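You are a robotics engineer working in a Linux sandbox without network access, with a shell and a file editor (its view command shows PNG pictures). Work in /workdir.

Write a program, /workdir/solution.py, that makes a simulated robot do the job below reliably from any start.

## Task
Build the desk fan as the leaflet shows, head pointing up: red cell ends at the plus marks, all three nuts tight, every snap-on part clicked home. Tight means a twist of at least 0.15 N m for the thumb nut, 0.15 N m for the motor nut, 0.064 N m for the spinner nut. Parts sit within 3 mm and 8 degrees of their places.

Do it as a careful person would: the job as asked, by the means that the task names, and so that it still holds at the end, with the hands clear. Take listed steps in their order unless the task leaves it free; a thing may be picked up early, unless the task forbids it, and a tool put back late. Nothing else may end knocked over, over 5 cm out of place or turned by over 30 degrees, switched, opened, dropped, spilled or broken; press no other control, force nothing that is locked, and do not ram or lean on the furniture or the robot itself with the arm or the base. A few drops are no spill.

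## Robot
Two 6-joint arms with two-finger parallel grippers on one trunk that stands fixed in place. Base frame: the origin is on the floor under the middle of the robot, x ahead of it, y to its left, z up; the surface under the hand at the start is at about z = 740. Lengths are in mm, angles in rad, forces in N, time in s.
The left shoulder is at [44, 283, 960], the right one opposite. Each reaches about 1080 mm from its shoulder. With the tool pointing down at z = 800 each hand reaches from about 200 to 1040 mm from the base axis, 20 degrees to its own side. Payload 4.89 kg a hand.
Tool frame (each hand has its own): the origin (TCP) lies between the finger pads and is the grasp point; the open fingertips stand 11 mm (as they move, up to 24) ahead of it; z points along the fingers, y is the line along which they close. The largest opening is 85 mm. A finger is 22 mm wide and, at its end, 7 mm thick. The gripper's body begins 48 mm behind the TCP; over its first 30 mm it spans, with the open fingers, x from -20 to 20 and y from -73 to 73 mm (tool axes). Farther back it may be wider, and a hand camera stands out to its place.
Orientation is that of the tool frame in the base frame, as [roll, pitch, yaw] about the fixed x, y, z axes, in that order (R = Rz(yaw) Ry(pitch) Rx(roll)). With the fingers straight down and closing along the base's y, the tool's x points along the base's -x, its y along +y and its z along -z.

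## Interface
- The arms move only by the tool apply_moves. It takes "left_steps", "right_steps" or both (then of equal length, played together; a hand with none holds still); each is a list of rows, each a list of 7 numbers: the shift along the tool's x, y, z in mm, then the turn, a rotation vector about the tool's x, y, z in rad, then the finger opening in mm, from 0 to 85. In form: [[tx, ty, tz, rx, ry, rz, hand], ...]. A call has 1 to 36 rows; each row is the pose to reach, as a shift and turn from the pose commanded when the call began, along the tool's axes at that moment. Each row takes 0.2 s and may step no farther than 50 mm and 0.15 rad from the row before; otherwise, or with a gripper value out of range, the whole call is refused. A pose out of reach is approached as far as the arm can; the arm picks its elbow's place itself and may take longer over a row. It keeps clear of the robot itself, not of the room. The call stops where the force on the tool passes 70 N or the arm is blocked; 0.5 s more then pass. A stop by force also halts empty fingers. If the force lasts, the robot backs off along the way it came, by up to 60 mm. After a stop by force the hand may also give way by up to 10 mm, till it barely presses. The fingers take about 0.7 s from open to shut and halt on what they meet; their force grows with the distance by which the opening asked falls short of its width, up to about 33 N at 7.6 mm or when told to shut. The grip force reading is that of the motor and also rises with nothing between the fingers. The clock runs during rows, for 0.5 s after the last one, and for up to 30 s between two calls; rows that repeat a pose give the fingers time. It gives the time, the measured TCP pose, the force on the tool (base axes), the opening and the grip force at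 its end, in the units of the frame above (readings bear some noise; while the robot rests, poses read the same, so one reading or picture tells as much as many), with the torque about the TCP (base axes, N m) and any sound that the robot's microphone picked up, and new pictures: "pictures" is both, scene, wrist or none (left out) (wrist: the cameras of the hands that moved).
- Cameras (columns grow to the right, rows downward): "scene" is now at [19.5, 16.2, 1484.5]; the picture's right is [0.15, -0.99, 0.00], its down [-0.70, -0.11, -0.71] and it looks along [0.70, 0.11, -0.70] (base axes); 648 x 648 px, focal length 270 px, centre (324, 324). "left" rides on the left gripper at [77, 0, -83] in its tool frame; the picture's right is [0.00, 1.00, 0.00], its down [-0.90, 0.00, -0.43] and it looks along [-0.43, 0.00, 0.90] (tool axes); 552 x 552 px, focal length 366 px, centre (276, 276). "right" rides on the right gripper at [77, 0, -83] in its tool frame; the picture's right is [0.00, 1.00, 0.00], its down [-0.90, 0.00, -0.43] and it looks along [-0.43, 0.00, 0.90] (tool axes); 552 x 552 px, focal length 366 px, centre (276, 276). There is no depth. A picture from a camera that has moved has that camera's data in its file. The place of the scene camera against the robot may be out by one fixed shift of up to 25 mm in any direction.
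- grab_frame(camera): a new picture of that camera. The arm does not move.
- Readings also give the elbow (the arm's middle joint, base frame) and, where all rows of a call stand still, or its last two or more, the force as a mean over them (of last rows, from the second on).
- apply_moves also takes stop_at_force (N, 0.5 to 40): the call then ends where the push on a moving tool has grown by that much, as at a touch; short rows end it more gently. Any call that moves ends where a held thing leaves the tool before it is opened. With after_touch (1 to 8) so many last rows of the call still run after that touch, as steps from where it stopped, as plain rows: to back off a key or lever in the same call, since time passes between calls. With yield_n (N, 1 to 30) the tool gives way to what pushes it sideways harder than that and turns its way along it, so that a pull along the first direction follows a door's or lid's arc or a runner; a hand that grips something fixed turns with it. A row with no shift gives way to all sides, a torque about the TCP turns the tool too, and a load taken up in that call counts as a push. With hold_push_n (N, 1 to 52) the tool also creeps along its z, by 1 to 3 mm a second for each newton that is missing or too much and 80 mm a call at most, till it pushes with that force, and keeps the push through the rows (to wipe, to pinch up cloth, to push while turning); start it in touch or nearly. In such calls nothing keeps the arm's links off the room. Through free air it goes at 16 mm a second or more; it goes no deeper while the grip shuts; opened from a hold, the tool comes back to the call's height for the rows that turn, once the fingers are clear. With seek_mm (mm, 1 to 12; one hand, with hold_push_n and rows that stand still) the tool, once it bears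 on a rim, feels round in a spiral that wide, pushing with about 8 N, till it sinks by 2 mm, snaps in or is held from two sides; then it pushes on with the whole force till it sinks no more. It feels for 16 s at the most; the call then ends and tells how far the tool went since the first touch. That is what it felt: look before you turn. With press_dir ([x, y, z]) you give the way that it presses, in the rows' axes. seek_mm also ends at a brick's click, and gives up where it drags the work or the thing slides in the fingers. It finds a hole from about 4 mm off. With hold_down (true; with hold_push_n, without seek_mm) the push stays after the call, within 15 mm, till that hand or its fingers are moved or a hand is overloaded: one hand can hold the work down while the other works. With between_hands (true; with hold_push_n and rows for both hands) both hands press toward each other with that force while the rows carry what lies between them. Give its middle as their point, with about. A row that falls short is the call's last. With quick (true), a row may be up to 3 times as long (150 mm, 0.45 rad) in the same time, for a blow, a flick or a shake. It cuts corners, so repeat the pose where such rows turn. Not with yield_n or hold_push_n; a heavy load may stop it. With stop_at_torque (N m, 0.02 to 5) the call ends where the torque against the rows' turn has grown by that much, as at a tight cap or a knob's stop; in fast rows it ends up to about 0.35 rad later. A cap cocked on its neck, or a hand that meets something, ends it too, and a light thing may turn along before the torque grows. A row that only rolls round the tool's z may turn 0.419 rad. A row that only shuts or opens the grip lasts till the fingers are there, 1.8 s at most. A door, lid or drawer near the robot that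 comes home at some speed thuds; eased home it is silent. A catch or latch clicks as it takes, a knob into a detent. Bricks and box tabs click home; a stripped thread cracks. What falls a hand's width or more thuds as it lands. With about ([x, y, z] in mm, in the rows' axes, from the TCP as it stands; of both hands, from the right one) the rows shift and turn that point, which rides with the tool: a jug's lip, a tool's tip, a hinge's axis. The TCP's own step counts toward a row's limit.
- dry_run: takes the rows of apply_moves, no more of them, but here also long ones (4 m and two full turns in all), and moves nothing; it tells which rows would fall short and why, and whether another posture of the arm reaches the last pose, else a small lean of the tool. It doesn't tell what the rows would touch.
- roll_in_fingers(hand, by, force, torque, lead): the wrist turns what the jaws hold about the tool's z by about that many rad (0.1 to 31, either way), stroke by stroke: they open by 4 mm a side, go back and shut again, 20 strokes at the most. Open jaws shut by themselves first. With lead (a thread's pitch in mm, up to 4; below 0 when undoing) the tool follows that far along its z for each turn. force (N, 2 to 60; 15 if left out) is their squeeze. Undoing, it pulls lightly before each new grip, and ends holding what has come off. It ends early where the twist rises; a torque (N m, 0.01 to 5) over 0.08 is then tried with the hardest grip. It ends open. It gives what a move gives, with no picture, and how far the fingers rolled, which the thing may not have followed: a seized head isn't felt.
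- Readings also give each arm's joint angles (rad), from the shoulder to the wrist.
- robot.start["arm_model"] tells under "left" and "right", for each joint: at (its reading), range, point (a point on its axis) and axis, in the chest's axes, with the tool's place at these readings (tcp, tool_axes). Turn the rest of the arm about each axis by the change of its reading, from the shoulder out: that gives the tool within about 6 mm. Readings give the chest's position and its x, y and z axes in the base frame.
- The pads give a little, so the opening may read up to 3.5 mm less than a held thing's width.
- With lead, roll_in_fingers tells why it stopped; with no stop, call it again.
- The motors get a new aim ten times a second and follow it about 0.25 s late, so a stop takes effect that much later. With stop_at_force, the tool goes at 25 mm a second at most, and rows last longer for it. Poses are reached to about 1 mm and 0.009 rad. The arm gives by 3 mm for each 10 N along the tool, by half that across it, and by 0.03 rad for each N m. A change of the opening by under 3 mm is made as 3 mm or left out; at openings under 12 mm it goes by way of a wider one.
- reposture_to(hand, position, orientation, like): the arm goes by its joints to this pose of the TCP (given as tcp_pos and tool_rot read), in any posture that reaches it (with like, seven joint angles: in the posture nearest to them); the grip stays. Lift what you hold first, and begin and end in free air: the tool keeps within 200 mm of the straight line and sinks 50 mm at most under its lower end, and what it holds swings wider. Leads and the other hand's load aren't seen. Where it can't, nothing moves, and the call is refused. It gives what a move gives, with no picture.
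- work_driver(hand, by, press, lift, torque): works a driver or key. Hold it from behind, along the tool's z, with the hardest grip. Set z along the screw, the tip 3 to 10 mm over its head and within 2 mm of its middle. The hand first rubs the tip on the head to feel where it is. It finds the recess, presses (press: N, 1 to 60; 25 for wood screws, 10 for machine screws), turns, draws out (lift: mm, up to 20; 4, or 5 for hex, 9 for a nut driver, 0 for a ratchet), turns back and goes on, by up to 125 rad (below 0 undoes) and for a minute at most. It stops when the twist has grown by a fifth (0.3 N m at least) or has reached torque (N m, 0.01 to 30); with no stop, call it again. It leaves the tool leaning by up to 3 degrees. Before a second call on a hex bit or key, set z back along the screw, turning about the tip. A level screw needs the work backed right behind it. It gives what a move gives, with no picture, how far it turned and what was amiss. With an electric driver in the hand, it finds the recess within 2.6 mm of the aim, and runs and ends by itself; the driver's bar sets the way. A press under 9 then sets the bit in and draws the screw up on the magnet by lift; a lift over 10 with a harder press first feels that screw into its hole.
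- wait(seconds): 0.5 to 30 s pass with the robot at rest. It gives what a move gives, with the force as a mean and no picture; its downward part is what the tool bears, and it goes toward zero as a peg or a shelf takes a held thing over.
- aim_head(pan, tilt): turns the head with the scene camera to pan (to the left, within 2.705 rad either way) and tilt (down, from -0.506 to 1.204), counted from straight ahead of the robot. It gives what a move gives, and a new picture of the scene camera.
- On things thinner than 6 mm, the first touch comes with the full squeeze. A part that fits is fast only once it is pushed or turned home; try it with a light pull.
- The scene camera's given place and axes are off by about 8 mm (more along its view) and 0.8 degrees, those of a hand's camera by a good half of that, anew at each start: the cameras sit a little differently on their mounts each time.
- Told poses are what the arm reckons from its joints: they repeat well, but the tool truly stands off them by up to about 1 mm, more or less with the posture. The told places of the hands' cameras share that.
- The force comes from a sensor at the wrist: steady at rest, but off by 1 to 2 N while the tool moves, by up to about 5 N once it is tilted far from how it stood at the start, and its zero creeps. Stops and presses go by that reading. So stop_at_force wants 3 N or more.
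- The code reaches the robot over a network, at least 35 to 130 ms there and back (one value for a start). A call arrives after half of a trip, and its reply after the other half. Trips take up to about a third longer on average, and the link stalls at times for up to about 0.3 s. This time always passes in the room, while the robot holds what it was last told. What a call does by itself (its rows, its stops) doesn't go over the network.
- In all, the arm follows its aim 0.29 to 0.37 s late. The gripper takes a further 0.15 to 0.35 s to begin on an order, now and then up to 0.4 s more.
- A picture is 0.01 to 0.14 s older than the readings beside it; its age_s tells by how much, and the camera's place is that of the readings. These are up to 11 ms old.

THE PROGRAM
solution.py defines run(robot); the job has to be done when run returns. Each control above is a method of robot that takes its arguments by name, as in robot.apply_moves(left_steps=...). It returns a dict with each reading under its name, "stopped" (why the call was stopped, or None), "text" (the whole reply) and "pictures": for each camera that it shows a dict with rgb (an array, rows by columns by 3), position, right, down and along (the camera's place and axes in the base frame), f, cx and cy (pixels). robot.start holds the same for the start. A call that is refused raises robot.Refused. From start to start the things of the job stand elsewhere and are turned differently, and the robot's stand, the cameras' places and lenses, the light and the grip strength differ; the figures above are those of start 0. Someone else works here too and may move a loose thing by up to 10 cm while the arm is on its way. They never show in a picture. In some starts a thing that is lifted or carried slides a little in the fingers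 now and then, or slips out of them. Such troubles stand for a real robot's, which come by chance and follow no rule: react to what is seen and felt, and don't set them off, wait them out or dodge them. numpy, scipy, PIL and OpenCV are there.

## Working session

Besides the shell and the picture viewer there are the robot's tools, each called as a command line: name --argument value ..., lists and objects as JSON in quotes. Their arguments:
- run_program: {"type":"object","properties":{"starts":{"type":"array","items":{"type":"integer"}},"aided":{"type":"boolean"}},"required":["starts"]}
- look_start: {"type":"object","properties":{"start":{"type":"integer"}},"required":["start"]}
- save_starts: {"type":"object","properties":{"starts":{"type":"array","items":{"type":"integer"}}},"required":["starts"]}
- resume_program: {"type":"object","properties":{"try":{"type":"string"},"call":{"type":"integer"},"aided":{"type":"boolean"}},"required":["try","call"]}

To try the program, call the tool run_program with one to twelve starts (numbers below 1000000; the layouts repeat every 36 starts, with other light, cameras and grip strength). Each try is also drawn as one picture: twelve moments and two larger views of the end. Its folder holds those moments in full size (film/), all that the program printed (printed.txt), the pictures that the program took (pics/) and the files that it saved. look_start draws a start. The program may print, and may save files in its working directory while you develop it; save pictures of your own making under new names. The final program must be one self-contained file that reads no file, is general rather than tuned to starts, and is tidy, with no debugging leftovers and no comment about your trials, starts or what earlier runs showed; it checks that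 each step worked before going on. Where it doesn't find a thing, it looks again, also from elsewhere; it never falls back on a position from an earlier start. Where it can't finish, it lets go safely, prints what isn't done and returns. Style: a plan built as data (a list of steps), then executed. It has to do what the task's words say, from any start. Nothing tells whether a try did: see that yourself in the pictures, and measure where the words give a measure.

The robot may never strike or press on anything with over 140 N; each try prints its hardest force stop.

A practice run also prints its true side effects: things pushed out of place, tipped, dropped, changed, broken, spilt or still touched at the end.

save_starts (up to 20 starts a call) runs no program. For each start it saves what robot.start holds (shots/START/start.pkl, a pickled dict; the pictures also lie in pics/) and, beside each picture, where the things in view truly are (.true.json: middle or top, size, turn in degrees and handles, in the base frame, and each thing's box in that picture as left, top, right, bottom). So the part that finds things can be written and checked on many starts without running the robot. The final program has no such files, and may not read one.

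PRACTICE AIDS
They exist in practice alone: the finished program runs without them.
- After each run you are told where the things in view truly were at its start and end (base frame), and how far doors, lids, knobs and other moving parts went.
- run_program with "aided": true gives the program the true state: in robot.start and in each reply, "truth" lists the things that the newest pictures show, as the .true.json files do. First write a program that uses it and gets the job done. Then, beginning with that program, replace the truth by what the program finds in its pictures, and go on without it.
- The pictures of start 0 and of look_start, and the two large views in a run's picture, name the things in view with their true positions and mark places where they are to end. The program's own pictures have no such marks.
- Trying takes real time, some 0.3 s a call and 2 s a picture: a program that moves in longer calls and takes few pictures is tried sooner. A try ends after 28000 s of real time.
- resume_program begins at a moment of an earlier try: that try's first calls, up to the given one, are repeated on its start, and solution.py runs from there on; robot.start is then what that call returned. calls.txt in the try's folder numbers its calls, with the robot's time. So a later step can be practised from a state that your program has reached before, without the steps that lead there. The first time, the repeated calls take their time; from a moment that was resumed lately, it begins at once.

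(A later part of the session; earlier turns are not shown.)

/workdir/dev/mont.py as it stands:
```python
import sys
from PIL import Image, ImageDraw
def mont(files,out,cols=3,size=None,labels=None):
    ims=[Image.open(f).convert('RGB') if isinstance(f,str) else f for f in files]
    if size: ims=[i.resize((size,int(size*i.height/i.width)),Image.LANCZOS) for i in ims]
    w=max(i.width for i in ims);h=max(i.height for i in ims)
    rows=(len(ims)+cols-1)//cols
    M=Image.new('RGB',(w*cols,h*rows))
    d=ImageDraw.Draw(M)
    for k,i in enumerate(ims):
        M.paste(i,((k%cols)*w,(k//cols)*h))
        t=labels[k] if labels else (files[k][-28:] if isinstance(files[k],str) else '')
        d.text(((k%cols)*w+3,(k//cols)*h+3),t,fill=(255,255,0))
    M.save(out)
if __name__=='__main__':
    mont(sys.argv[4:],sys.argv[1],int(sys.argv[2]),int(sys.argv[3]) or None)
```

```bash
cd /workdir && cat src/g_room.py src/i_plan.py dev/hooks.py dev/build.sh dev/lg.sh
```

```text
# --------------------------------------------------------------------------- room to move, and ways to take hold

FINGERTIPS = Grip(0, 0)


def crowding(clearance):
    return 8 / (clearance + 1.2) - 0.6 if clearance > -0.6 else math.inf


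def arms_apart(a, b):
    """The room between two sets of balls."""
    return (np.linalg.norm(a[0][:, None] - b[0], axis=2) - a[1][:, None] - b[1]).min()


@dataclass
class Choice:
    """Which arm holds a thing how, and where it sets it down."""
    cost: float
    taking: float           # the part of the cost that comes of where the thing lies
    arm: Arm
    thing: Thing
    width: float
    hold: np.ndarray        # the tool's pose in the thing's frame
    place: np.ndarray


class Bench:
    """The things on the table, and the room that they leave."""

    def __init__(self, arms, things=()):
        self.arms, self.things = arms, list(things)
        self.places, self.inland = np.zeros((0, 2)), np.zeros(0)    # places on the table, and how far from its edge

    def map_table(self, chart):
        inland = ndimage.distance_transform_edt(np.pad(chart.bench, 1))[1:-1:4, 1:-1:4] * chart.STEP
        self.places, self.inland = chart.low + 4 * chart.STEP * np.argwhere(inland)[:, ::-1], inland[inland > 0]

    def other(self, arm):
        return self.arms[arm is self.arms[0]]

    def standing(self):
        return [thing for thing in self.things if all(thing is not arm.load for arm in self.arms)]

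    def fan(self):
        return [thing for thing in self.things if thing.fitted]

    def loose(self, kind=None):
        return [thing for thing in self.standing() if not thing.fitted and kind in (None, thing.kind)]

    def fitted(self, kind):
        return next(thing for thing in self.fan() if thing.kind is kind)

    def whole_fan(self):
        """The fan as one shape, its pose, and the solids that may hide some of it."""
        base = self.fitted(BASE)
        return (Group((thing.kind.shape, inv(base.pose) @ thing.pose) for thing in self.fan()), base.pose,
                [thing.solid for thing in self.loose() if gap(thing.pose, base.pose)[0] < thing.kind.radius + 160])

    def shift_fan(self, pose):
        change = levelled(pose) @ inv(self.fitted(BASE).pose)
        for thing in self.fan():
            thing.pose = change @ thing.pose

    def missing(self):
        return [kind for kind in KINDS for _ in range(kind.count - sum(t.kind is kind for t in self.things))]

    def around(self, thing):
        """The solids that may hide some of the thing."""
        return [other.solid for other in self.standing() if other is not thing
                and math.dist(other.position[:2], thing.position[:2]) < other.kind.radius + thing.kind.radius + 90]

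    def top(self, things):
        return max([thing.position[2] + thing.kind.height for thing in things if thing.kind is not LEAFLET] + [TABLE_Z])

    def clearance(self, shape, pose, but=None, enough=12.0):
        """How far the shape at this pose is from the things, up to what is enough."""
        (low, high), back, best = shape.extent, inv(pose), enough
        middle, size = apply(pose, (low + high) / 2), np.linalg.norm(high - low) / 2 + enough
        for thing in self.standing():
            if thing is not but and math.dist(thing.position[:2], middle[:2]) < size + 1.3 * thing.kind.radius:
                points = apply(back @ thing.pose, thing.kind.shape.cloud)
                points = points[((points > low - best) & (points < high + best)).all(1)]
                best = min(best, shape.distance(points).min(initial=best))
        return best

    def arm_clearance(self, arm, pose, other_pose):
        """How far the arm is from the other arm and from the leaflet."""
        centres, radii = arm.balls(pose)
        limbs = slice(-len(HAND_BALLS))
        return min([arms_apart((centres, radii), self.other(arm).balls(other_pose))]
                   + [(t.distance(centres[limbs]) - radii[limbs]).min() for t in self.loose(LEAFLET)])

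    def clear(self, arm, pose, margin):
        """Whether the arm, with its fingers as they are or will be and with its load, has room at this pose."""
        return (all(self.clearance(shape, pose @ local, None, margin) >= margin for shape, local in arm.solids())
                and self.arm_clearance(arm, pose, self.other(arm).pose) >= margin - 15)

    def clear_over(self, arm, pose, floor=TABLE_Z):
        """The lowest pose over this one at which the hand has room and is above the floor with its load."""
        lowest = min(apply(pose @ local, shape.cloud)[:, 2].min() for shape, local in arm.solids())
        for by in max(0, floor - lowest) + np.arange(0, 200, 8):
            if self.clear(arm, arm.within_reach(raised(pose, by)), 12):
                return raised(pose, by)
        raise Trouble(f"the {arm.name} hand has no room")

    def route(self, arm, goal):
        """The lowest way up, across and down on which the hand and its load keep clear of everything."""
        start, floor = arm.pose, self.top(self.loose()) + 10
        low = max(self.clear_over(arm, pose, floor)[2, 3] for pose in (start, goal))
        for margin, height, bulge in product((11, 4), np.arange(low, max(low + 1, 1070), 16), (0, 120)):
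            a, b = (arm.within_reach(raised(pose, height - pose[2, 3])) for pose in (start, goal))
            if all(self.clear(arm, pose, margin) for pose in arm.path(a, b, 15, bulge)):
                up, down = arm.column(start, start[2, 3], height, 30), arm.column(goal, height, goal[2, 3], 30)
                return up + up[-1:] + arm.path(a, b, 45, bulge) + [b for _ in down[:1]] + down
        raise Trouble(f"the {arm.name} arm has no clear way")

    def ease(self, arm, pose, width, spreads, but):
        """The cost of taking hold or letting go at this pose, and the best opening for it."""
        strain = arm.strain(pose)
        if strain == math.inf or self.arm_clearance(arm, pose, self.other(arm).home) < 10:
            return math.inf, width + spreads[-1]
        strain += crowding(self.clearance(hand_shapes(round(width))[0], pose, but)) / 2
        best = math.inf, width + spreads[-1]
        for spread in spreads:
            if strain + 14 / spread < best[0]:
                cost = sum(crowding(self.clearance(shape, pose, but)) for shape in hand_shapes(round(width + spread)))
                best = min(best, (strain + cost + 14 / spread, width + spread))
        return best

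    def taking(self, arm, pose, width, thing):
        return self.ease(arm, pose, width, (15, 10, 6), thing)

    def leaving(self, arm, pose, width, thing):
        return self.ease(arm, pose, width, (11, 7, 4), thing)

    def choose(self, things, places, leans=LEANS, fitting=True):
        """The easiest way to bring one of the things to one of the places, if there is one."""
        options, best, limit, known = [], None, math.inf, {}
        for arm, thing in product(self.arms, things):
            for grip in (grip for grip in thing.kind.grips if grip.fitting or not fitting):
                for yaw, offset, lean in product(grip.yaws, grip.offsets, leans):
                    hold = grip.pose(yaw, offset, lean)
                    own = 5 * abs(lean) + 0.1 * (abs(offset) - min(map(abs, grip.offsets)))
                    options.append((own + arm.strain(thing.pose @ hold), own, arm, thing, grip.width, hold))
        for least, own, arm, thing, width, hold in sorted(options, key=lambda option: option[0]):
            if least + 2.3 >= limit or not places:
                break
            ends = []
            for place in places:
                key = arm, thing, width, (np.round(place @ hold, 2) + 0.0).tobytes()
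                if key not in known:
                    known[key] = self.leaving(arm, place @ hold, width, thing)[0]
                ends.append(known[key])
            if least + min(ends) + 0.9 < limit and self.holds_clear(thing.kind, width, hold):
                taking = own + self.taking(arm, thing.pose @ hold, width, thing)[0]
                if taking + min(ends) < limit:
                    limit = taking + min(ends)
                    best = Choice(limit, taking, arm, thing, width, hold, places[np.argmin(ends)])
        return best

    @staticmethod
    def holds_clear(kind, width, hold):
        """Whether only the pads meet the thing in this hold."""
        points = apply(inv(hold), kind.shape.cloud)
        return all(hand_shapes(round(width + spread))[1].distance(points).min() > 0.8 for spread in (0, 15))

    def spare_places(self, thing, arms):
        """Poses on free stretches of the table, well within the arms' reach, at which the thing could be set down."""
        points = [apply(t.pose, t.kind.shape.cloud[::3])[:, :2] for t in self.standing() if t is not thing]
        beside_fan = np.linalg.norm(self.places - self.fitted(BASE).position[:2], axis=1) - 115
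        room = np.min([cKDTree(np.vstack(points)).query(self.places)[0], self.inland + 10, beside_fan], axis=0)
        room, way = room - thing.kind.radius, np.linalg.norm(self.places - thing.position[:2], axis=1)
        merit = np.minimum(room, 55) - 0.02 * way
        for arm in arms:
            reach = np.linalg.norm(self.places - arm.shoulder[:2], axis=1)
            merit -= 0.5 * np.maximum(np.maximum(reach - 810, 450 - reach), 0)
        merit[room < 8] = -math.inf
        poses = []
        while len(poses) < 16 and merit.max(initial=-math.inf) > -math.inf:
            spot = self.places[merit.argmax()]
            merit[np.linalg.norm(self.places - spot, axis=1) < 100] = -math.inf
            poses += [upright(*spot, TABLE_Z, yaw_of(thing.pose) + yaw) for yaw in ANY_YAW[::3]]
        return poses

    def detour(self, thing, places, leans):
        """The easiest way to a spare place from which the thing can be brought to one of the places, with both costs."""
        ways = []
        for arms in (self.arms[:1], self.arms[1:], self.arms):
            first = self.choose([thing], self.spare_places(thing, arms), fitting=False)
            if first:
                moved = Thing(thing.kind, first.place)
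                then = Bench(self.arms, [moved] + [t for t in self.things if t is not thing]).choose([moved], places, leans)
                ways += [(first, then)] * bool(then)
        return min(ways, key=lambda way: way[0].cost + way[1].cost, default=(None, None))

    def presses(self, things):
        """For each arm one of the two things, and the pose in which its shut fingertips push it down."""
        options = {(arm, thing): [] for arm, thing in product(self.arms, things)}
        for (arm, thing), yaw, lean in product(options, ANY_YAW, (0.17, 0.35, 0.52)):
            pose = raised(levelled(thing.pose), thing.kind.height) @ FINGERTIPS.pose(yaw, 6.5, lean)
            cost = 5 * lean + arm.strain(pose)
            if cost < math.inf and self.arm_clearance(arm, pose, self.other(arm).home) > 10:
                cost += sum(crowding(self.clearance(shape, pose, thing)) for shape in hand_shapes(0))
                options[arm, thing].append((cost, arm.balls(pose), (arm, thing, pose)))
        pairs = [(a[0] + b[0] + 20 * crowding(min(arms_apart(a[1], b[1]), 60)), a[2], b[2])
                 for order in (things, things[::-1]) for a, b in product(*(options[k] for k in zip(self.arms, order)))]
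        cost, *pair = min(pairs, key=lambda p: p[0], default=(math.inf,))
        if cost == math.inf:
            raise Trouble("the hands have no room to push side by side")
        return pair


# --------------------------------------------------------------------------- the plan

@dataclass(eq=False)
class Step:
    name: str
    skill: object
    arguments: tuple = ()


def fitting(name, skill, *seat, **more):
    return Step(name, skill, (Seat(*seat, **more),))


CAP_SEATS = tuple(Seat(CAP, YOKE, upright(side * 86, 0, 74), 9, 1.5) for side in SIDES)
PIN_SEATS = tuple(Seat(PIN, DOMED_GUARD, upright(0, side * 83.15, -3.6), 11.5, 5) for side in SIDES)

FOOT = [
    fitting("ballast", Job.lay, BALLAST, BASE, upright(0, 42, 6), 8),
    fitting("first cell", Job.lay, CELL, BASE, upright(37, 0, 6, math.pi / 2), 7, 2.5),
    fitting("second cell", Job.lay, CELL, BASE, upright(-37, 0, 6, math.pi / 2), 7, 2.5),
    fitting("speed board", Job.snap, BOARD, BASE, upright(0, -43, 12.2), 5, 1),
    fitting("deck", Job.snap, DECK, BASE, upright(0, 0, 25.6), 17.5, 2.8),
    fitting("speed knob", Job.snap, KNOB, DECK, upright(0, -43, 8.4), 9, 1.3),
]
HEAD = [
    fitting("yoke", Job.lay, YOKE, DECK, upright(0, 0, 16.2), 23),
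    fitting("thumb nut", Job.screw, THUMB_NUT, DECK, upright(0, 0, 23.6), 16, 8.5, twist=0.15),
    fitting("motor guard", Job.lay, MOTOR_GUARD, YOKE, upright(0, 0, 33.5), 11),
    Step("first pivot cap", Job.lay, CAP_SEATS[:1]),
    Step("second pivot cap", Job.lay, CAP_SEATS[1:]),
    Step("pivot caps pushed home", Job.press_home, CAP_SEATS),
    fitting("motor", Job.lay, MOTOR, MOTOR_GUARD, upright(0, 0, 3.5), 21),
    fitting("motor nut", Job.screw, MOTOR_NUT, MOTOR_GUARD, upright(0, 0, 18.5), 8, 4.5, twist=0.15),
    fitting("rotor", Job.lay, ROTOR, MOTOR_GUARD, upright(0, 0, 37.7), 34),
    fitting("spinner nut", Job.screw, SPINNER_NUT, MOTOR_GUARD, upright(0, 0, 59.3), 12, 7.5, twist=0.064),
    fitting("domed guard", Job.lay, DOMED_GUARD, MOTOR_GUARD, upright(0, 0, 54.5), 4),
    Step("first push pin", Job.lay, PIN_SEATS[:1]),
    Step("second push pin", Job.lay, PIN_SEATS[1:]),
    Step("push pins pushed home", Job.press_home, PIN_SEATS),
    fitting("hub plug", Job.snap, PLUG, DOMED_GUARD, upright(0, 0, 29), 8.3, 4),
]
PLAN = [
    Step("parts found", Job.find_parts),
    *(Step(f"{hand} camera trued up", Job.true_up, (hand,)) for hand in HANDS[::-1]),
    *FOOT,
    Step("far parts fetched", Job.make_way, tuple(dict.fromkeys(seat for step in HEAD for seat in step.arguments))),
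    *HEAD,
]
TRIES = 5


def run(robot):
    cv2.setNumThreads(1)
    robot = Logged(robot)  # DEV
    job, left, failures = Job(robot), list(PLAN), Counter()
    left = restore(job) or left  # DEV
    while left and failures[left[0]] < TRIES:
        step = left[0]
        checkpoint(job, step)  # DEV
        try:
            step.skill(job, *step.arguments)
            left.pop(0)
        except Trouble as trouble:
            print(f"{step.name}: {trouble}.")
            failures[step] += 1
            with reporting():
                job.recover()
    for arm in job.arms:
        with reporting():
            job.eyes.park(arm)
    print("Not done: " + ", ".join(step.name for step in left) + "." if left else "The fan is built.")


# ---- dev hooks (never in the final file)
import pickle, time, os, json, resource
np.set_printoptions(precision=2, suppress=True, linewidth=200)
DEVS = dict(n=0, t=0.0, k=0, robot=None)
import builtins
def log(*xs, **k):
    if os.getcwd().startswith('/tmp/fk'): return builtins.print(*xs)
    with open('log.txt', 'a') as f: builtins.print(*xs, file=f)
def print(*xs, **k):
    if not os.getcwd().startswith('/tmp/fk'): log('>>', *xs)
    builtins.print(*xs, flush=True)
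def P(T): return f'({T[0,3]:.1f},{T[1,3]:.1f},{T[2,3]:.1f} y{math.degrees(yaw_of(T)):.1f} t{math.degrees(tilt_of(T)):.1f})'
def delta(T, fit): return f'{(fit.pose-T)[:3,3]} r{np.degrees(rotvec(fit.pose[:3,:3]@T[:3,:3].T)).round(1)} s{fit.share:.2f}/{fit.count}'
def forces(a): return f'F{a.reading("force")} T{a.reading("ft_torque")}'
def note(*xs):
    out, last = [], None
    for x in xs:
        if isinstance(x, Thing): out.append(x.kind.name + P(x.pose)); last = x
        elif isinstance(x, Fit): out.append(delta(last.pose, x))
        elif isinstance(x, np.ndarray) and x.shape == (4, 4): out.append(P(x))
        elif isinstance(x, (float, np.floating)): out.append(f'{x:.2f}')
        else: out.append(str(x))
    log(f'  [{DEVS["n"]}]', *out)
def keep_views(tag, views):
    os.makedirs('views', exist_ok=True)
    pickle.dump([(tag, dict(jpg=cv2.imencode('.png', v.rgb)[1], f=v.f, centre=v.centre, told=v.told, tool=v.tool, opening=v.opening, correction=v.correction,
                            grip=v.riders[1][1] if len(v.riders) > 1 else None)) for v in views] + [('things', DEVS['things']())], open(f'views/{DEVS["n"]:04d}_{tag.replace(" ","_")}.pkl', 'wb'))
class Logged:
    def __init__(s, robot): s._r = robot; s.start = robot.start; s.Refused = robot.Refused; DEVS['robot'] = s
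    def __getattr__(s, name):
        f = getattr(s._r, name)
        def g(**kw):
            r = f(**kw); DEVS['n'] += 1; DEVS['t'] = r.get('t', DEVS['t'])
            ex = [l for l in r['text'].split('\n') if l and not l.startswith(('t:', 'left_', 'right_', 'chest', 'head pan')) and 'by as much as was asked' not in l and 'joints allow' not in l] if name != 'grab_frame' else []
            if ex: log(f'  [{DEVS["n"]}] !', ' | '.join(ex)[:300], flush=True)
            if r.get('truth'): DEVS['truth'] = r['truth']
            return r
        return g
def dump_things(job): return [(t.kind.name, t.pose, t.fitted, t.fast) for t in job.bench.things]
SEATS = list(dict.fromkeys(a for s in PLAN for a in s.arguments if isinstance(a, Seat)))
def checkpoint(job, step):
    T = job.bench.things; DEVS['things'] = lambda: dump_things(job)
    st = dict(truth=DEVS.get('truth'), n=DEVS['n'], step=step.name, things=dump_things(job), places=job.bench.places, inland=job.bench.inland,
              arms=[(a.correction, a.asked) for a in job.arms], silence={k.name: v - job.link.clicks for k, v in job.silence.items()}, seated={SEATS.index(s): T.index(t) for s, t in job.seated.items()})
    os.makedirs('states', exist_ok=True); pickle.dump(st, open(f'states/{DEVS["n"]:04d}.pkl', 'wb'))
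    log(f'== {step.name} @{DEVS["n"]} t={DEVS["t"]:.0f} cpu={time.process_time():.0f} mem={resource.getrusage(0).ru_maxrss>>10} {time.strftime("%H:%M")}', flush=True)
def restore(job):
    if not os.path.exists('/workdir/dev/resume.txt') or job.link.reply.get('t', 0) < 1: return None
    st = pickle.load(open(open('/workdir/dev/resume.txt').read().strip(), 'rb')); K = {k.name: k for k in KINDS}; DEVS['n'] = st['n']
    job.bench.things = [Thing(K[k], *r) for k, *r in st['things']]; job.bench.places, job.bench.inland = st['places'], st['inland']
    for a, (c, asked) in zip(job.arms, st['arms']): a.correction, a.asked = c, asked
    job.silence = {K[k]: v for k, v in st.get('silence', {}).items()}
    job.seated = {SEATS[i]: job.bench.things[j] for i, j in st['seated'].items()}
    return PLAN[[s.name for s in PLAN].index(st['step']):]
#!/bin/bash
# build.sh: dev build (with hooks); build.sh final: the clean file
cd /workdir; cat src/[a-z]_*.py dev/hooks.py > dev/fan.py
if [ "$1" = final ]; then cat src/[a-z]_*.py | grep -v '# DEV$' > solution.py; else cp dev/fan.py solution.py; fi
#!/bin/bash
# lg.sh RUN START from-pattern [lines] [width]
grep -v "! [a-z]* joints allow[^|]*$" /workdir/runs/$1_start$2/log.txt | sed 's/[a-z]* joints allow[^]]*\]//; s/  */ /g; s/\[ /[/g; s/ T\[[^]]*\]//; s/-0\. /0 /g; s/\([[ ]\)0\. /\10 /g; s/ spun .*\(\[[0-9. ]*\]\)$/ \1/' | grep -v " stock \| steady " | awk -v p="$3" 'f||$0~p{f=1;print}' | head -${4:-40} | cut -c1-${5:-150}
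```

```bash
cd /workdir && cat src/h_job.py
```

```text
# --------------------------------------------------------------------------- looking

TABLE_CORNERS = (390, -640), (1220, 820)
SURVEYS = ((0.0, 0.0), (0.7, 0.5), (-0.7, -0.4))    # the tool's yaw, and how far the stations are shifted
ROLLS = (-1.4, 0.0, 1.4)


class Eyes:
    """Carries the hands' cameras about and keeps the bench true to what they see."""

    def __init__(self, bench):
        self.bench, self.fan_views = bench, {}      # views of the fan as it now is, by arm

    def park(self, arm):
        if gap(arm.pose, arm.home)[0] > 5:
            arm.run_through(self.bench.route(arm, arm.home))

    def go(self, arm, goal):
        self.park(self.bench.other(arm))
        arm.run_through(self.bench.route(arm, goal))

    def views_from(self, arm, poses):
        arm.asked, views = 85.0, []
        self.park(self.bench.other(arm))
        for pose in poses:
            self.go(arm, self.bench.clear_over(arm, pose))
            views.append(arm.view())
        return views

    def look_down(self, arm, place, height, rolls=ROLLS):
        """Views of a place from above, with the wrist rolled differently."""
        middle = arm.facing((*place[:2], height))
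        rolls = sorted(rolls, reverse=bool(arm.posture(arm.pose).roll < 0))
        return self.views_from(arm, [middle @ turned(z=roll) for roll in rolls])

    def refit(self, thing, views, span=3.0, height=0.5, tilt=0.003):
        """Fits the thing within the span of where it is thought to be; gives the fit and its merit."""
        kind, blockers, shifts = thing.kind, self.bench.around(thing), ladder(span, 0.8)
        turns = about_z(ladder(3 / kind.radius, 1 / kind.radius) if kind.period else [0])
        poses = pose_grid(thing.pose, shifts, shifts, ladder(height, 1.0) if height > 1 else [0], turns)
        fit = search(kind.shape, poses, views, kind.leeway(5, height, tilt), blockers, 2, thing.pose)
        return fit, merit_of(kind, fit, views, blockers)

    def take_stock(self, views, things, corners):
        """Checks that these things are where they were, and looks for all that are missing between the corners."""
        for thing in (thing for thing in things if thing.kind is not LEAFLET):
            near = nearest_views(views, thing.pose, thing.kind)
            fit, merit = self.refit(thing, near, height=1.0) if near else (None, 0)
            note('stock', thing, fit, merit)  # DEV
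            if merit > 0.3:
                thing.pose = fit.pose
            elif near and fit.count > 40:
                self.bench.things.remove(thing)
        chart = Chart(views, *corners)
        if self.bench.missing():
            self.bench.things += find_things(chart, self.bench.missing(), self.bench.things)
            note('missing', [k.name for k in self.bench.missing()])  # DEV
        for base in self.bench.loose(BASE):
            base.pose, base.fitted = levelled(base.pose), True
        return chart

    def survey(self, wanted):
        """Looks over the whole table, again from elsewhere while things of the wanted kinds are missing."""
        for yaw, shift in SURVEYS:
            views = []
            for arm, ys in zip(self.bench.arms, ((130, 390, 650), (-110, -370))):
                stations = [(x, y) for k, y in enumerate(ys) for x in (520, 690, 860)[::(-1) ** k]]
                views += self.views_from(arm, [upright(x - 60 * abs(shift), y + 200 * shift, 990, yaw) @ DOWN
                                               for x, y in stations])
            keep_views('survey', views)  # DEV
            self.bench.map_table(self.take_stock(views, self.bench.loose(), TABLE_CORNERS))
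            if not set(wanted) & set(self.bench.missing()):
                return

    def look_at(self, arm, thing):
        """Finds the thing and its neighbours anew from close by; gives the views."""
        place = thing.position[:2]
        views = self.look_down(arm, place, max(thing.position[2] + thing.kind.height + 65, TABLE_Z + 105), (-1.2, 1.2))
        keep_views('at_' + thing.kind.name, views)  # DEV
        near = [t for t in self.bench.loose() if math.dist(t.position[:2], place) < t.kind.radius + thing.kind.radius + 45]
        self.take_stock(views, near, (place - 150, place + 150))
        if thing not in self.bench.things:
            raise Trouble(f"the {thing.kind.name} is no longer where it was")
        if thing.kind.period == TURN:
            thing.pose = best_turn(thing.kind, Fit(thing.pose, 0, 0, None), views, self.bench.around(thing)).pose
        return views

    def fit_fan(self, views, span):
        """Fits the fan as a whole, shifted within the span and, if that looks clearly better, turned."""
        fan, pose, blockers = self.bench.whole_fan()
        leeway, shifts, yaws = [1, 1, 0.3, 0, 0, 0.01], ladder(span, 1.0), ladder(math.pi / 2, 0.012)
        moved = search(fan, pose_grid(pose, shifts, shifts), views, leeway, blockers, 2, pose)
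        scores = edge_scores(fan.telling, pose_grid(moved.pose, turns=about_z(yaws)), views, blockers)
        spun = search(fan, pose_grid(moved.pose @ turned(z=yaws[scores.argmax()]), ladder(2, 1), ladder(2, 1)), views,
                      leeway, blockers, 1)
        shares = [fit.share + share_at(fan.telling, fit.pose, views, blockers) for fit in (moved, spun)]
        note('fan', self.bench.fitted(BASE), moved, 'spun', spun, np.round(shares, 2))  # DEV
        return spun if shares[1] > shares[0] + 0.08 else moved

    def look_at_fan(self, arm):
        """Finds the fan anew, as this arm sees it; gives the views."""
        for height, span in ((70, 4), (150, 110), (70, 4)):
            if arm not in self.fan_views:
                self.fan_views.clear()
                views = self.look_down(arm, self.bench.fitted(BASE).position, self.bench.top(self.bench.fan()) + height)
                keep_views('fan', views)  # DEV
                fit = self.fit_fan(views, span)
                if fit.share > 0.35:
                    self.bench.shift_fan(fit.pose)
                    self.fan_views = {arm: views} if span < 10 else {}
        if arm not in self.fan_views:
            raise Trouble("the fan is not to be seen")
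        return self.fan_views[arm]

    def steady(self, thing, views, place):
        """Fits a part of the fan closely, given that it is level and near this place."""
        leeway = [0.7, 0.7, 0.4, 0, 0, 0.015 * bool(thing.kind.period)]
        fit = refine(thing.kind.shape, levelled(thing.pose), views, leeway, self.bench.around(thing), (2, 1.5, 1.5), place)
        note('steady', thing.kind.name, delta(place, fit))  # DEV
        thing.pose = levelled(fit.pose)

    def true_up(self, arm):
        """Finds how the camera sits on the hand, by looking at one large thing from several sides."""
        things = [thing for thing in self.bench.things if thing.kind in (BASE, MOTOR_GUARD, DOMED_GUARD)]
        thing = min(things, key=lambda t: math.dist(t.position[:2], arm.shoulder[:2]) - 150 * (t.kind is BASE))
        middle = arm.facing(thing.position + 125 * UP)
        views = self.views_from(arm, [middle @ frame(shift) @ turned(z=roll) for shift, roll in (
            ((0, 0, 0), -1.4), ((0, 60, 0), 0), ((40, 0, -65), 0), ((0, -60, 0), 0), ((0, 0, 0), 1.4))])
        keep_views('true_up', views)  # DEV
        poses = [self.refit(thing, [view], 7, 3, 0.01)[0].pose for view in views]
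        correction, fit = camera_from_turns(views, thing.kind.shape, poses)
        note('camera', arm.name, thing, fit, correction[:3, 3], 1e3 * rotvec(correction), 'was', arm.correction[:3, 3], 1e3 * rotvec(arm.correction))  # DEV
        if fit.share < 0.6:
            self.look_at_fan(arm) if thing.fitted else self.look_at(arm, thing)
            raise Trouble(f"the views of the {thing.kind.name} do not agree")
        arm.correction, thing.pose = correction, levelled(fit.pose)

    def look_at_load(self, arm, freshly_taken=False):
        """Finds how the load sits in the fingers; gives the view."""
        view, kind = arm.view(), arm.load.kind
        keep_views('load_' + kind.name, [view])  # DEV
        own, turn = [view.from_tool()], 0.02 * bool(kind.period)
        fit = refine(kind.shape, arm.grip, own, [0.6, 0.3, 0.5, 0.005, 0.01, turn], reaches=(3, 2, 1.5, 1.5))
        poses = pose_grid(arm.grip, ladder(7, 0.7), [0], ladder(4.9, 0.7) + 3.5, [(0, a, 0) for a in ladder(0.25, 0.05)])
        slid = search(kind.shape, poses, own, [2, 0.3, 2, 0.005, 0.05, turn], expected=arm.grip)
        note('load', arm.load.kind.name, delta(arm.grip, fit), '| wide', delta(arm.grip, slid), 'w', arm.opening)  # DEV
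        if slid.share > max(fit.share + 0.18, 0.55):
            if np.any(np.array(gap(slid.pose, arm.grip)) > (2.5, 0.07)):
                print(f"The {kind.name} has slid in the fingers.")
            arm.grip = slid.pose
        elif freshly_taken:
            arm.grip = fit.pose
        view.riders[1] = kind.shape, arm.grip
        return view


# --------------------------------------------------------------------------- handling

WIND = 2.65     # how far the wrist rolls to either side when it turns a nut
MISSES = ((0, 0), (0, 0), (1, 0), (-1, 0), (0, 1), (0, -1))     # how far beside its seat a part is tried


@dataclass(eq=False)
class Seat:
    """Where a part belongs on another."""
    kind: Kind
    parent: Kind
    pose: np.ndarray        # in the parent's frame
    entry: float            # the height over it at which the part begins to engage
    slack: float = 0.0      # the height over it at which the part may rest till it is pushed or turned home
    twist: float = 0.0      # that makes a nut tight

    @property
    def leans(self):
        return (0,) if self.twist else LEANS

    def places(self, bench):
        yaws = np.arange(0, TURN - 0.1, self.kind.period) if self.kind.period else ANY_YAW
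        return [levelled(bench.fitted(self.parent).pose) @ self.pose @ turned(z=yaw) for yaw in yaws]


class Job:
    """The skills that the steps of the plan call for."""

    def __init__(self, robot):
        self.link = Link(robot)
        self.arms = [Arm(self.link, name) for name in HANDS]
        self.bench = Bench(self.arms)
        self.eyes = Eyes(self.bench)
        self.seated = {}        # the thing on each seat
        self.silence = {}       # for each kind, the clicks heard before the first such part came to the fan

    def find_parts(self):
        for arm in self.arms:
            arm.correction = camera_from_pads(arm.view())[0]
        self.eyes.survey([kind for kind in KINDS if kind is not LEAFLET])
        if not self.bench.fan():
            raise Trouble("the base is not to be seen")

    def true_up(self, hand):
        self.eyes.true_up(self.arms[HANDS.index(hand)])

    def grasp(self, choice):
        arm, thing, name = choice.arm, choice.thing, choice.thing.kind.name
        goal = thing.pose @ choice.hold
        cost, arm.asked = self.bench.taking(arm, goal, choice.width, thing)
        if cost == math.inf:
            raise Trouble(f"there is no room to take the {name} that way")
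        self.eyes.go(arm, self.bench.clear_over(arm, goal, self.bench.top(self.bench.loose() + [thing]) + 10))
        if arm.descend(raised(goal, 12)) or arm.descend(goal, 2.0, 4.0):
            raise Trouble(f"the fingers met something on their way to the {name}")
        arm.move(goal)
        off = (inv(arm.pose) @ goal)[:3, 3] * [1, 0, 1]
        width = arm.fingers(0)
        note('gripped', width, 'off', off, 'open', cost, forces(arm))  # DEV
        if not -3.5 < width - choice.width < 1.5:
            raise Trouble(f"the fingers did not close on the {name}")
        arm.load, arm.width, arm.grip = thing, width, shifted(inv(choice.hold), off)

    def take(self, choice):
        note('take', choice.arm.name, choice.thing, f'cost {choice.cost:.1f} taking {choice.taking:.1f} lean {math.degrees(tilt_of(choice.hold @ DOWN)):.0f} w {choice.width}')  # DEV
        self.eyes.look_at(choice.arm, choice.thing)
        self.grasp(choice)
        choice.arm.rise(40)
        self.eyes.look_at_load(choice.arm, freshly_taken=True)

    def carry(self, arm, place, above):
        """Brings the load over the place, and carefully down to this height over it."""
        goal = place @ inv(arm.grip)
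        others = self.bench.loose() + (self.bench.fan() if place[2, 3] > TABLE_Z + 3 else [])
        self.eyes.go(arm, self.bench.clear_over(arm, raised(goal, above), self.bench.top(others) + 10))
        if arm.descend(raised(goal, above)):
            raise Trouble(f"the {arm.load.kind.name} met something on its way down")

    def let_go(self, arm):
        thing, arm.load = arm.load, None
        thing.pose = arm.pose @ arm.grip
        arm.fingers(self.bench.leaving(arm, arm.pose, arm.width, thing)[1])
        arm.rise(35)

    def set_down(self, arm, place):
        self.carry(arm, place, 14)
        self.eyes.look_at_load(arm)
        arm.descend(raised(place, -4) @ inv(arm.grip), 1.5, 4.0)
        thing = arm.load
        self.let_go(arm)
        note('set down', thing)  # DEV
        thing.pose = upright(*thing.position[:2], TABLE_Z, yaw_of(thing.pose))

    def move_nearer(self, thing, places, leans, choice):
        """Sets the thing down where it can be taken more easily than by that choice; tells whether it did."""
        first, then = self.bench.detour(thing, places, leans)
        if not first or (choice and max(first.taking, then.taking) > choice.taking - 2):
            return False
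        self.take(first)
        self.set_down(first.arm, first.place)
        return True

    def make_way(self, *seats):
        """Rehearses these seats, and fetches the parts that the growing fan would put out of easy reach."""
        twins = {copy.copy(thing): thing for thing in self.bench.things}
        later, awkward = Bench(self.arms, twins), []
        for seat in seats:
            if not later.loose(seat.kind):
                break
            places = seat.places(later)
            choice = later.choose(later.loose(seat.kind), places, seat.leans)
            twin = choice.thing if choice else later.loose(seat.kind)[0]
            if not choice or choice.taking > 6:
                awkward.append((twins[twin], places, seat.leans, choice))
            twin.pose, twin.fitted = places[0], True
        for case in awkward:
            self.move_nearer(*case)

    def fetch(self, seat):
        """Takes a part for the seat; gives the arm that holds it and its place in the parent's frame."""
        if not self.bench.loose(seat.kind):
            self.eyes.survey([seat.kind])
        things, places = self.bench.loose(seat.kind), seat.places(self.bench)
        if not things:
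            raise Trouble(f"the {seat.kind.name} is not to be seen")
        choice = self.bench.choose(things, places, seat.leans)
        if not choice or choice.taking > 6:
            if any(self.move_nearer(thing, places, seat.leans, choice) for thing in ([choice.thing] if choice else things)):
                choice = self.bench.choose(self.bench.loose(seat.kind), places, seat.leans)
        if not choice:
            raise Trouble(f"no hand can take the {seat.kind.name}")
        parent = self.bench.fitted(seat.parent)
        local = inv(parent.pose) @ choice.place
        self.eyes.steady(parent, self.eyes.look_at_fan(choice.arm), parent.pose)
        self.take(choice)
        return choice.arm, local

    def bring(self, seat):
        """Brings a part onto its seat and keeps hold of it; gives the arm and the tool's pose with the part home."""
        arm, local = self.fetch(seat)
        parent = self.bench.fitted(seat.parent)
        self.eyes.fan_views.clear()
        self.silence.setdefault(seat.kind, self.link.clicks)
        for miss in MISSES:
            self.carry(arm, parent.pose @ local, seat.entry + 9)
            view, (fan, pose, blockers) = self.eyes.look_at_load(arm), self.bench.whole_fan()
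            fit = refine(fan, pose, [view], [0.4, 0.4, 0.2, 0, 0, 0.004], blockers)
            note('seat', self.bench.fitted(BASE), fit)  # DEV
            if fit.count > 60 and fit.share < 0.2:
                raise Trouble("the fan is no longer where it was")
            if fit.count > 60 and fit.share > 0.45:
                self.bench.shift_fan(fit.pose)
            goal = shifted(parent.pose @ local @ inv(arm.grip), (*miss, 0))
            arm.move(raised(goal, seat.entry + 4))
            arm.descend(raised(goal, -2), 1.0, 3.5)
            note('touch', (arm.pose - goal)[:3, 3], forces(arm))  # DEV
            if arm.pose[2, 3] - goal[2, 3] > seat.slack + 1.5:
                arm.press(6)
                note('pushed', (arm.pose - goal)[:3, 3], forces(arm))  # DEV
            if arm.pose[2, 3] - goal[2, 3] < seat.slack + 1.8:
                return arm, goal
            print(f"The {seat.kind.name} does not go in yet.")
            arm.rise(seat.entry + 10)
        raise Trouble(f"the {seat.kind.name} does not go in")

    def clicks(self, kind):
        return self.link.clicks - self.silence[kind]

    def occupy(self, seat, thing):
        thing.fitted, self.seated[seat] = True, thing

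    def check(self, seat):
        """Sees that the part sits on its seat."""
        arm = next(iter(self.eyes.fan_views), None) or max(self.arms, key=lambda arm: gap(arm.pose, arm.home)[0])
        views, thing = self.eyes.look_at_fan(arm), self.seated[seat]
        place = min(seat.places(self.bench), key=lambda place: gap(place, thing.pose)[1])
        fit, merit = self.eyes.refit(thing, views, 2.5, 3.0, 0.05)
        note('check', thing.kind.name, inv(place) @ fit.pose, fit.share, fit.count, merit, 'was', inv(place) @ thing.pose)  # DEV
        thing.pose = fit.pose
        self.eyes.steady(thing, views, raised(place, np.clip(fit.pose[2, 3] - place[2, 3], 0, seat.slack)))

    def lay(self, seat):
        if seat not in self.seated:
            arm = self.bring(seat)[0]
            self.occupy(seat, arm.load)
            self.let_go(arm)
        self.check(seat)

    def snap(self, seat):
        if seat not in self.seated:
            arm, goal = self.bring(seat)
            for force in (12, 20, 27, 34):
                if not self.clicks(seat.kind):
                    arm.press(force)
                    note('press', force, (arm.pose - goal)[:3, 3], forces(arm))  # DEV
            if self.clicks(seat.kind):
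                self.occupy(seat, arm.load)
            arm.press(1.5)
            if seat not in self.seated:
                raise Trouble(f"the {seat.kind.name} does not click home")
            self.let_go(arm)
        self.check(seat)

    def regrip(self, arm, lowest, roll):
        """Opens the fingers, rolls the wrist back and takes hold again; gives the twist that the free hand reads."""
        pose, nut, arm.load = arm.pose, arm.load, None
        arm.fingers(arm.width + 9)
        arm.move(raised(pose, max(0, lowest - pose[2, 3])))
        arm.roll(arm.posture(arm.pose).roll - roll, 0.41)
        zero = arm.twist(8)
        arm.fingers(0)
        arm.load = nut
        return zero

    def take_again(self, seat):
        """Takes hold of a nut that is on its thread; gives the arm and the tool's pose with the nut home."""
        nut = self.seated[seat]
        self.check(seat)
        choice = self.bench.choose([nut], [nut.pose], seat.leans)
        if not choice:
            raise Trouble(f"no hand can take the {seat.kind.name}")
        self.grasp(choice)
        self.eyes.fan_views.clear()
        return choice.arm, raised(choice.arm.pose, seat.places(self.bench)[0][2, 3] - nut.pose[2, 3])

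    def screw(self, seat):
        if seat not in self.seated or not self.seated[seat].fast:
            arm, goal = self.take_again(seat) if seat in self.seated else self.bring(seat)
            self.occupy(seat, arm.load)
            for stroke in range(14):
                stopped = arm.roll(arm.posture(arm.pose).roll + WIND, 0.15, hold_push_n=5, stop_at_torque=0.62 * seat.twist)
                note('stroke', stroke, round(arm.posture(arm.pose).roll, 2), (arm.pose - goal)[:3, 3], forces(arm))  # DEV
                zero = self.regrip(arm, goal[2, 3], 1.0 if stopped else WIND)
                if stopped and self.tighten(arm, seat.twist, zero):
                    break
            else:
                raise Trouble(f"the {seat.kind.name} does not get tight")
            arm.load.fast = True
            self.let_go(arm)
        self.check(seat)

    def tighten(self, arm, twist, zero):
        """Turns on in small steps, pushing the fan onto the table; tells whether the nut took more than that twist."""
        arm.press(12)
        twists = []
        for _ in range(24):
            arm.roll(0.05, 0.05)
            twists.append(arm.twist(4) - zero)
            if twists[-1] > 1.5 * twist + 0.02:
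                break
        note('twists', np.round(twists, 3).tolist(), 'zero', zero, forces(arm))  # DEV
        return twists[-1] > 1.5 * twist + 0.02 or np.mean(twists[-8:]) > 1.05 * twist

    def press_home(self, *seats):
        """Pushes two parts on opposite sides of the fan home with both hands, so that it does not tip."""
        self.check(seats[0])
        pair = self.bench.presses([self.seated[seat] for seat in seats])
        self.eyes.fan_views.clear()
        for arm in sorted(self.arms, key=lambda arm: -gap(arm.pose, arm.home)[0]):
            self.eyes.park(arm)
        for aside in (110, 0):
            for arm, thing, pose in pair:
                note('presser', arm.name, pose, arms_apart(*(a.balls(p) for a, _, p in pair)))  # DEV
                arm.asked = 0.0
                arm.run_through(self.bench.route(arm, shifted(pose, (0, arm.side * aside, 20))))
        for arm, thing, pose in pair:
            arm.descend(raised(pose, -5), 1.0, 3.5)
            note('touch', (arm.pose - pose)[:3, 3], forces(arm))  # DEV
        reached = []
        for force in (7, 14, 20, 26, 32):
            if self.clicks(seats[0].kind) < 2:
                reached.append(force)
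                for arm, thing, pose in pair:
                    arm.press(force)
                    note('press', force, arm.name, (arm.pose - pose)[:3, 3], forces(arm))  # DEV
        for force in [*reached[-2::-1], 1.5]:
            for arm in self.arms:
                arm.press(force, 4)
        for arm in self.arms:
            arm.rise(25)
        for arm in self.arms:
            arm.run_through(self.bench.route(arm, shifted(arm.pose, (0, arm.side * 110, 0))))
        if self.clicks(seats[0].kind) < 2:
            raise Trouble(f"a {seats[0].kind.name} does not click home")
        for seat in seats:
            self.check(seat)

    def put_away(self, arm):
        """Sets the load down on a spare place or, failing that, on whatever lies under it."""
        places = sorted(self.bench.spare_places(arm.load, [arm]),
                        key=lambda place: self.bench.leaving(arm, place @ inv(arm.grip), arm.width, arm.load)[0])
        for place in places[::5]:
            with reporting():
                if arm.load:
                    self.set_down(arm, place)
        if arm.load:
            arm.descend(upright(*arm.pose[:2, 3], TABLE_Z) @ frame(rotation=arm.pose[:3, :3]))
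            self.let_go(arm)

    def recover(self):
        """Frees the hands: what they hold is set down, and they rise clear."""
        self.eyes.fan_views.clear()
        for arm in self.arms:
            if arm.load and not arm.load.fitted:
                self.put_away(arm)
            elif arm.load:
                self.let_go(arm)
            elif gap(arm.pose, arm.home)[0] > 5:
                if arm.asked == 0 and arm.opening > 2:
                    arm.fingers(arm.opening + 8)
                arm.rise(35)
```

```bash
cd /workdir && for s in 1 8; do echo "--- start $s"; grep -n -B7 -A3 "slipped out" runs/013_start$s/log.txt | cut -c1-230; done
```

```text
--- start 1
236-== motor @553 t=1153 cpu=74 mem=280 02:28
237-  [553] steady motor guard [-0.01 -0.01  0.15] r[0. 0. 0.] s0.88/864
238-  [553] take right motor(647.2,-167.8,739.5 y68.8 t0.0) cost 5.0 taking 1.0 lean 0 w 24
239-  [557] stock motor(647.2,-167.8,739.5 y68.8 t0.0) [0.39 1.24 0.68] r[0.  0.  0.2] s0.87/189 0.77
240-  [562] gripped 23.90 off [ 0.49 -0.    0.25] open 0.96 F[ 1.  -0.2  1.1] T[0.04 0.14 0.01]
241-  [564] load motor [ 0.46  0.23 -0.17] r[-0.1  0.5  0.1] s0.82/73 | wide [ 0.49  0.22 -0.03] r[-0.1  0.8  0.2] s0.89/71 w 23.90
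242-  [565] ! heard: thud | stopped in row 10 (right hand): the held thing left the tool; the commanded pose is now the measured one
243:>> motor: the motor slipped out of the fingers.
244-== motor @567 t=1184 cpu=75 mem=280 02:29
245-  [573] fan base(638.2,189.3,740.5 y-84.2 t0.0) [-0.04  0.06  0.  ] r[0. 0. 0.] s0.81/1282 spun [-0.04  0.06  0.  ] r[0. 0. 0.] s0.81/1281 [1.64 1.62]
246-  [573] steady motor guard [-0.02 -0.    0.  ] r[0. 0. 0.] s0.83/865
--
252-== motor @578 t=1206 cpu=78 mem=280 02:29
253-  [584] fan base(638.2,189.4,740.5 y-84.2 t0.0) [ 0.05 -0.17  0.08] r[ 0.  0. -0.] s0.83/1280 spun [ 0.05 -0.18  0.1 ] r[ 0.  0. -0.] s0.83/1280 [1.62 1.64]
254-  [584] steady motor guard [ 0.01 -0.    0.04] r[ 0.  0. -0.] s0.86/869
255-  [584] take right motor(645.4,-80.2,740.1 y74.9 t0.2) cost 5.0 taking 1.0 lean 0 w 24
256-  [588] stock motor(645.4,-80.2,740.1 y74.9 t0.2) [-0.25 -0.1   0.44] r[ 0. -0.  0.] s0.80/197 0.72
257-  [593] gripped 23.90 off [0.22 0.   0.69] open 0.96 F[ 0.2 -0.4  0.6] T[0.06 0.04 0.01]
258-  [595] load motor [-0.03  0.06  0.07] r[ 0.1  0.2 -0. ] s0.76/70 | wide [-0.06  0.05  0.2 ] r[ 0.1  0.3 -0. ] s0.79/70 w 23.90
259:>> motor: the motor slipped out of the fingers.
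260-== motor @598 t=1244 cpu=80 mem=280 02:30
261->> motor: no hand can take the motor.
262-== motor @599 t=1254 cpu=88 mem=280 02:30
--- start 8
168-  [423] stock domed guard(948.1,-207.8,739.9 y-164.6 t0.0) [ 0.23 -1.49 -0.18] r[-0.1 -0.  -0. ] s0.98/203 0.78
169-  [423] stock pivot cap(816.2,-131.3,741.7 y165.4 t0.1) [-1.52  0.22 -2.08] r[-0.  -0.  -0.2] s0.89/148 0.89
170-  [423] stock spinner nut(776.2,-195.8,739.6 y-0.0 t0.0) [ 0.01 -1.28  0.06] r[-0.  0.  0.] s0.80/144 0.80
171-  [428] gripped 41.20 off [ 0.09  0.   -0.05] open 0.95 F[-0.9 -0.1  0.6] T[ 0.02 -0.15  0.04]
172-  [430] load pivot cap [-0.18  0.    0.6 ] r[ 0.   0.9 -0.1] s0.60/43 | wide [-3.55  0.15  3.4 ] r[ 0.  -5.1 -0.1] s0.93/46 w 41.20
173->> The pivot cap has slid in the fingers.
174-  [431] ! heard: thud | stopped in row 5 (right hand): the held thing left the tool; the commanded pose is now the measured one
175:>> first pivot cap: the pivot cap slipped out of the fingers.
176-== first pivot cap @433 t=894 cpu=61 mem=278 02:22
177-  [439] fan base(735.5,123.7,740.0 y-84.4 t0.0) [-0.01  0.13 -0.11] r[-0.  -0.   0.1] s0.88/1116 spun [-0.01  0.13 -0.14] r[-0.  -0.   0.1] s0.87/1116 [1.8  1.77]
178-  [439] steady yoke [-0.04 -0.01  0.02] r[-0. -0.  0.] s0.89/189
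```

```bash
cd /workdir && ls runs/013_start1 runs/013_start1/film; head -5 runs/013_start1/calls.txt | cut -c1-300; cat dev/dv.py | head -80
```

```text
runs/013_start1:
calls.txt
film
film.png
log.txt
pics
printed.txt
solution.py
states
views

runs/013_start1/film:
00_0s.png
01_42s.png
02_102s.png
03_152s.png
04_218s.png
05_310s.png
06_385s.png
07_538s.png
08_748s.png
09_927s.png
10_1086s.png
11_1268s.png
1 0.1 s grab_frame
2 0.7 s grab_frame
3 4.5 s apply_moves
4 7.1 s apply_moves
5 7.2 s grab_frame
import sys,pickle; sys.path.insert(0,'/workdir/dev')
from fan import *
from PIL import Image, ImageDraw
from mont import mont
np.set_printoptions(precision=2, suppress=True, linewidth=170)
def mk(d):
    t=d['told']; p=dict(rgb=d['rgb'],f=d['f'],cx=d['centre'][0]+.5,cy=d['centre'][1]+.5,right=t[:3,0],down=t[:3,1],along=t[:3,2],position=t[:3,3])
    return View(p,d['tool'],d['opening'],d['correction'])
def load(path): return [(t,mk(d)) for t,d in pickle.load(open(path,'rb'))]
def survey(n): return [v for t,v in load(f'/workdir/runs/009_start{n}/views.pkl')]
CAM={'left':frame([-0.98,-.33,7],rot([-6.5e-3,1.5e-3,13.3e-3])),'right':frame([.9,.5,13.7],rot([5.5e-3,-7.5e-3,1.1e-3]))}
def shots(r):
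    from xb import MOUNT
    out=[]
    for i,p in enumerate(pickle.load(open(f'/workdir/runs/{r}_start3/shots.pkl','rb'))):
        h=p.get('hand','left' if i<33 else 'right'); v=View(p,np.eye(4),p['widths'][h] if 'widths' in p else 85,CAM[h]); v.tool=v.told@inv(MOUNT); out.append((p['name'],v))
    return out
def P(T): return f'({T[0,3]:.1f},{T[1,3]:.1f},{T[2,3]:.1f}) yaw {math.degrees(yaw_of(T)):.1f} tilt {math.degrees(tilt_of(T)):.1f}'
def overlay(view,items,S=2,gamma=1):
    im=Image.fromarray((255*(view.rgb/255.)**gamma).astype(np.uint8)).resize((552*S,552*S),Image.LANCZOS); d=ImageDraw.Draw(im)
    for shape,pose,col in items:
        pts,_,_=visible_edges(view,shape,pose,[])
        for u,v in (view.project(apply(pose,pts))+.5)*S: d.ellipse([u-1,v-1,u+1,v+1],fill=col)
    return im
def ortho(v,pose,z,half,res=.2,gamma=1):
    g=np.arange(-half,half,res); X,Y=np.meshgrid(g,-g); px=v.project(apply(pose,np.stack([X,Y,0*X+z],-1))).astype(np.float32)
    im=Image.fromarray((255*(cv2.remap(v.rgb,px[...,0],px[...,1],cv2.INTER_CUBIC)/255.)**gamma).astype(np.uint8)); d=ImageDraw.Draw(im)
    for k in range(-int(half//10)*10,int(half),10):
        u=(k+half)/res; d.line([u,0,u,8],fill='yellow'); d.text((u+2,8),str(k),fill='yellow'); w=(half-k)/res; d.line([0,w,8,w],fill='yellow'); d.text((10,w-5),str(k),fill='yellow')
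    return im
import glob
KK={k.name:k for k in KINDS}
def kept(run,start,n):
    f=sorted(glob.glob(f'/workdir/runs/{run}_start{start}/views/{n:04d}_*.pkl'))[0]; L=pickle.load(open(f,'rb')); V=[]
    for t,d in L[:-1]:
        d['rgb']=cv2.imdecode(d['jpg'],-1); v=mk(d); v.grip=d['grip']; V.append(v)
    return V,[Thing(KK[k],*r) for k,*r in L[-1][1]]
def crop(v,items,centre,half=150,S=3,gamma=1):
    im=overlay(v,items,S,gamma); u,w=(v.project(np.array(centre,float))+.5)*S; return im.crop((int(u-half*S),int(w-half*S),int(u+half*S),int(w+half*S)))
def row(ims,path,cols=None):
    cols=cols or len(ims); w,h=max(i.width for i in ims),max(i.height for i in ims); M=Image.new('RGB',(w*cols,h*-(-len(ims)//cols)))
    for k,i in enumerate(ims): M.paste(i,(k%cols*w,k//cols*h))
    M.save('/workdir/view/'+path)
```

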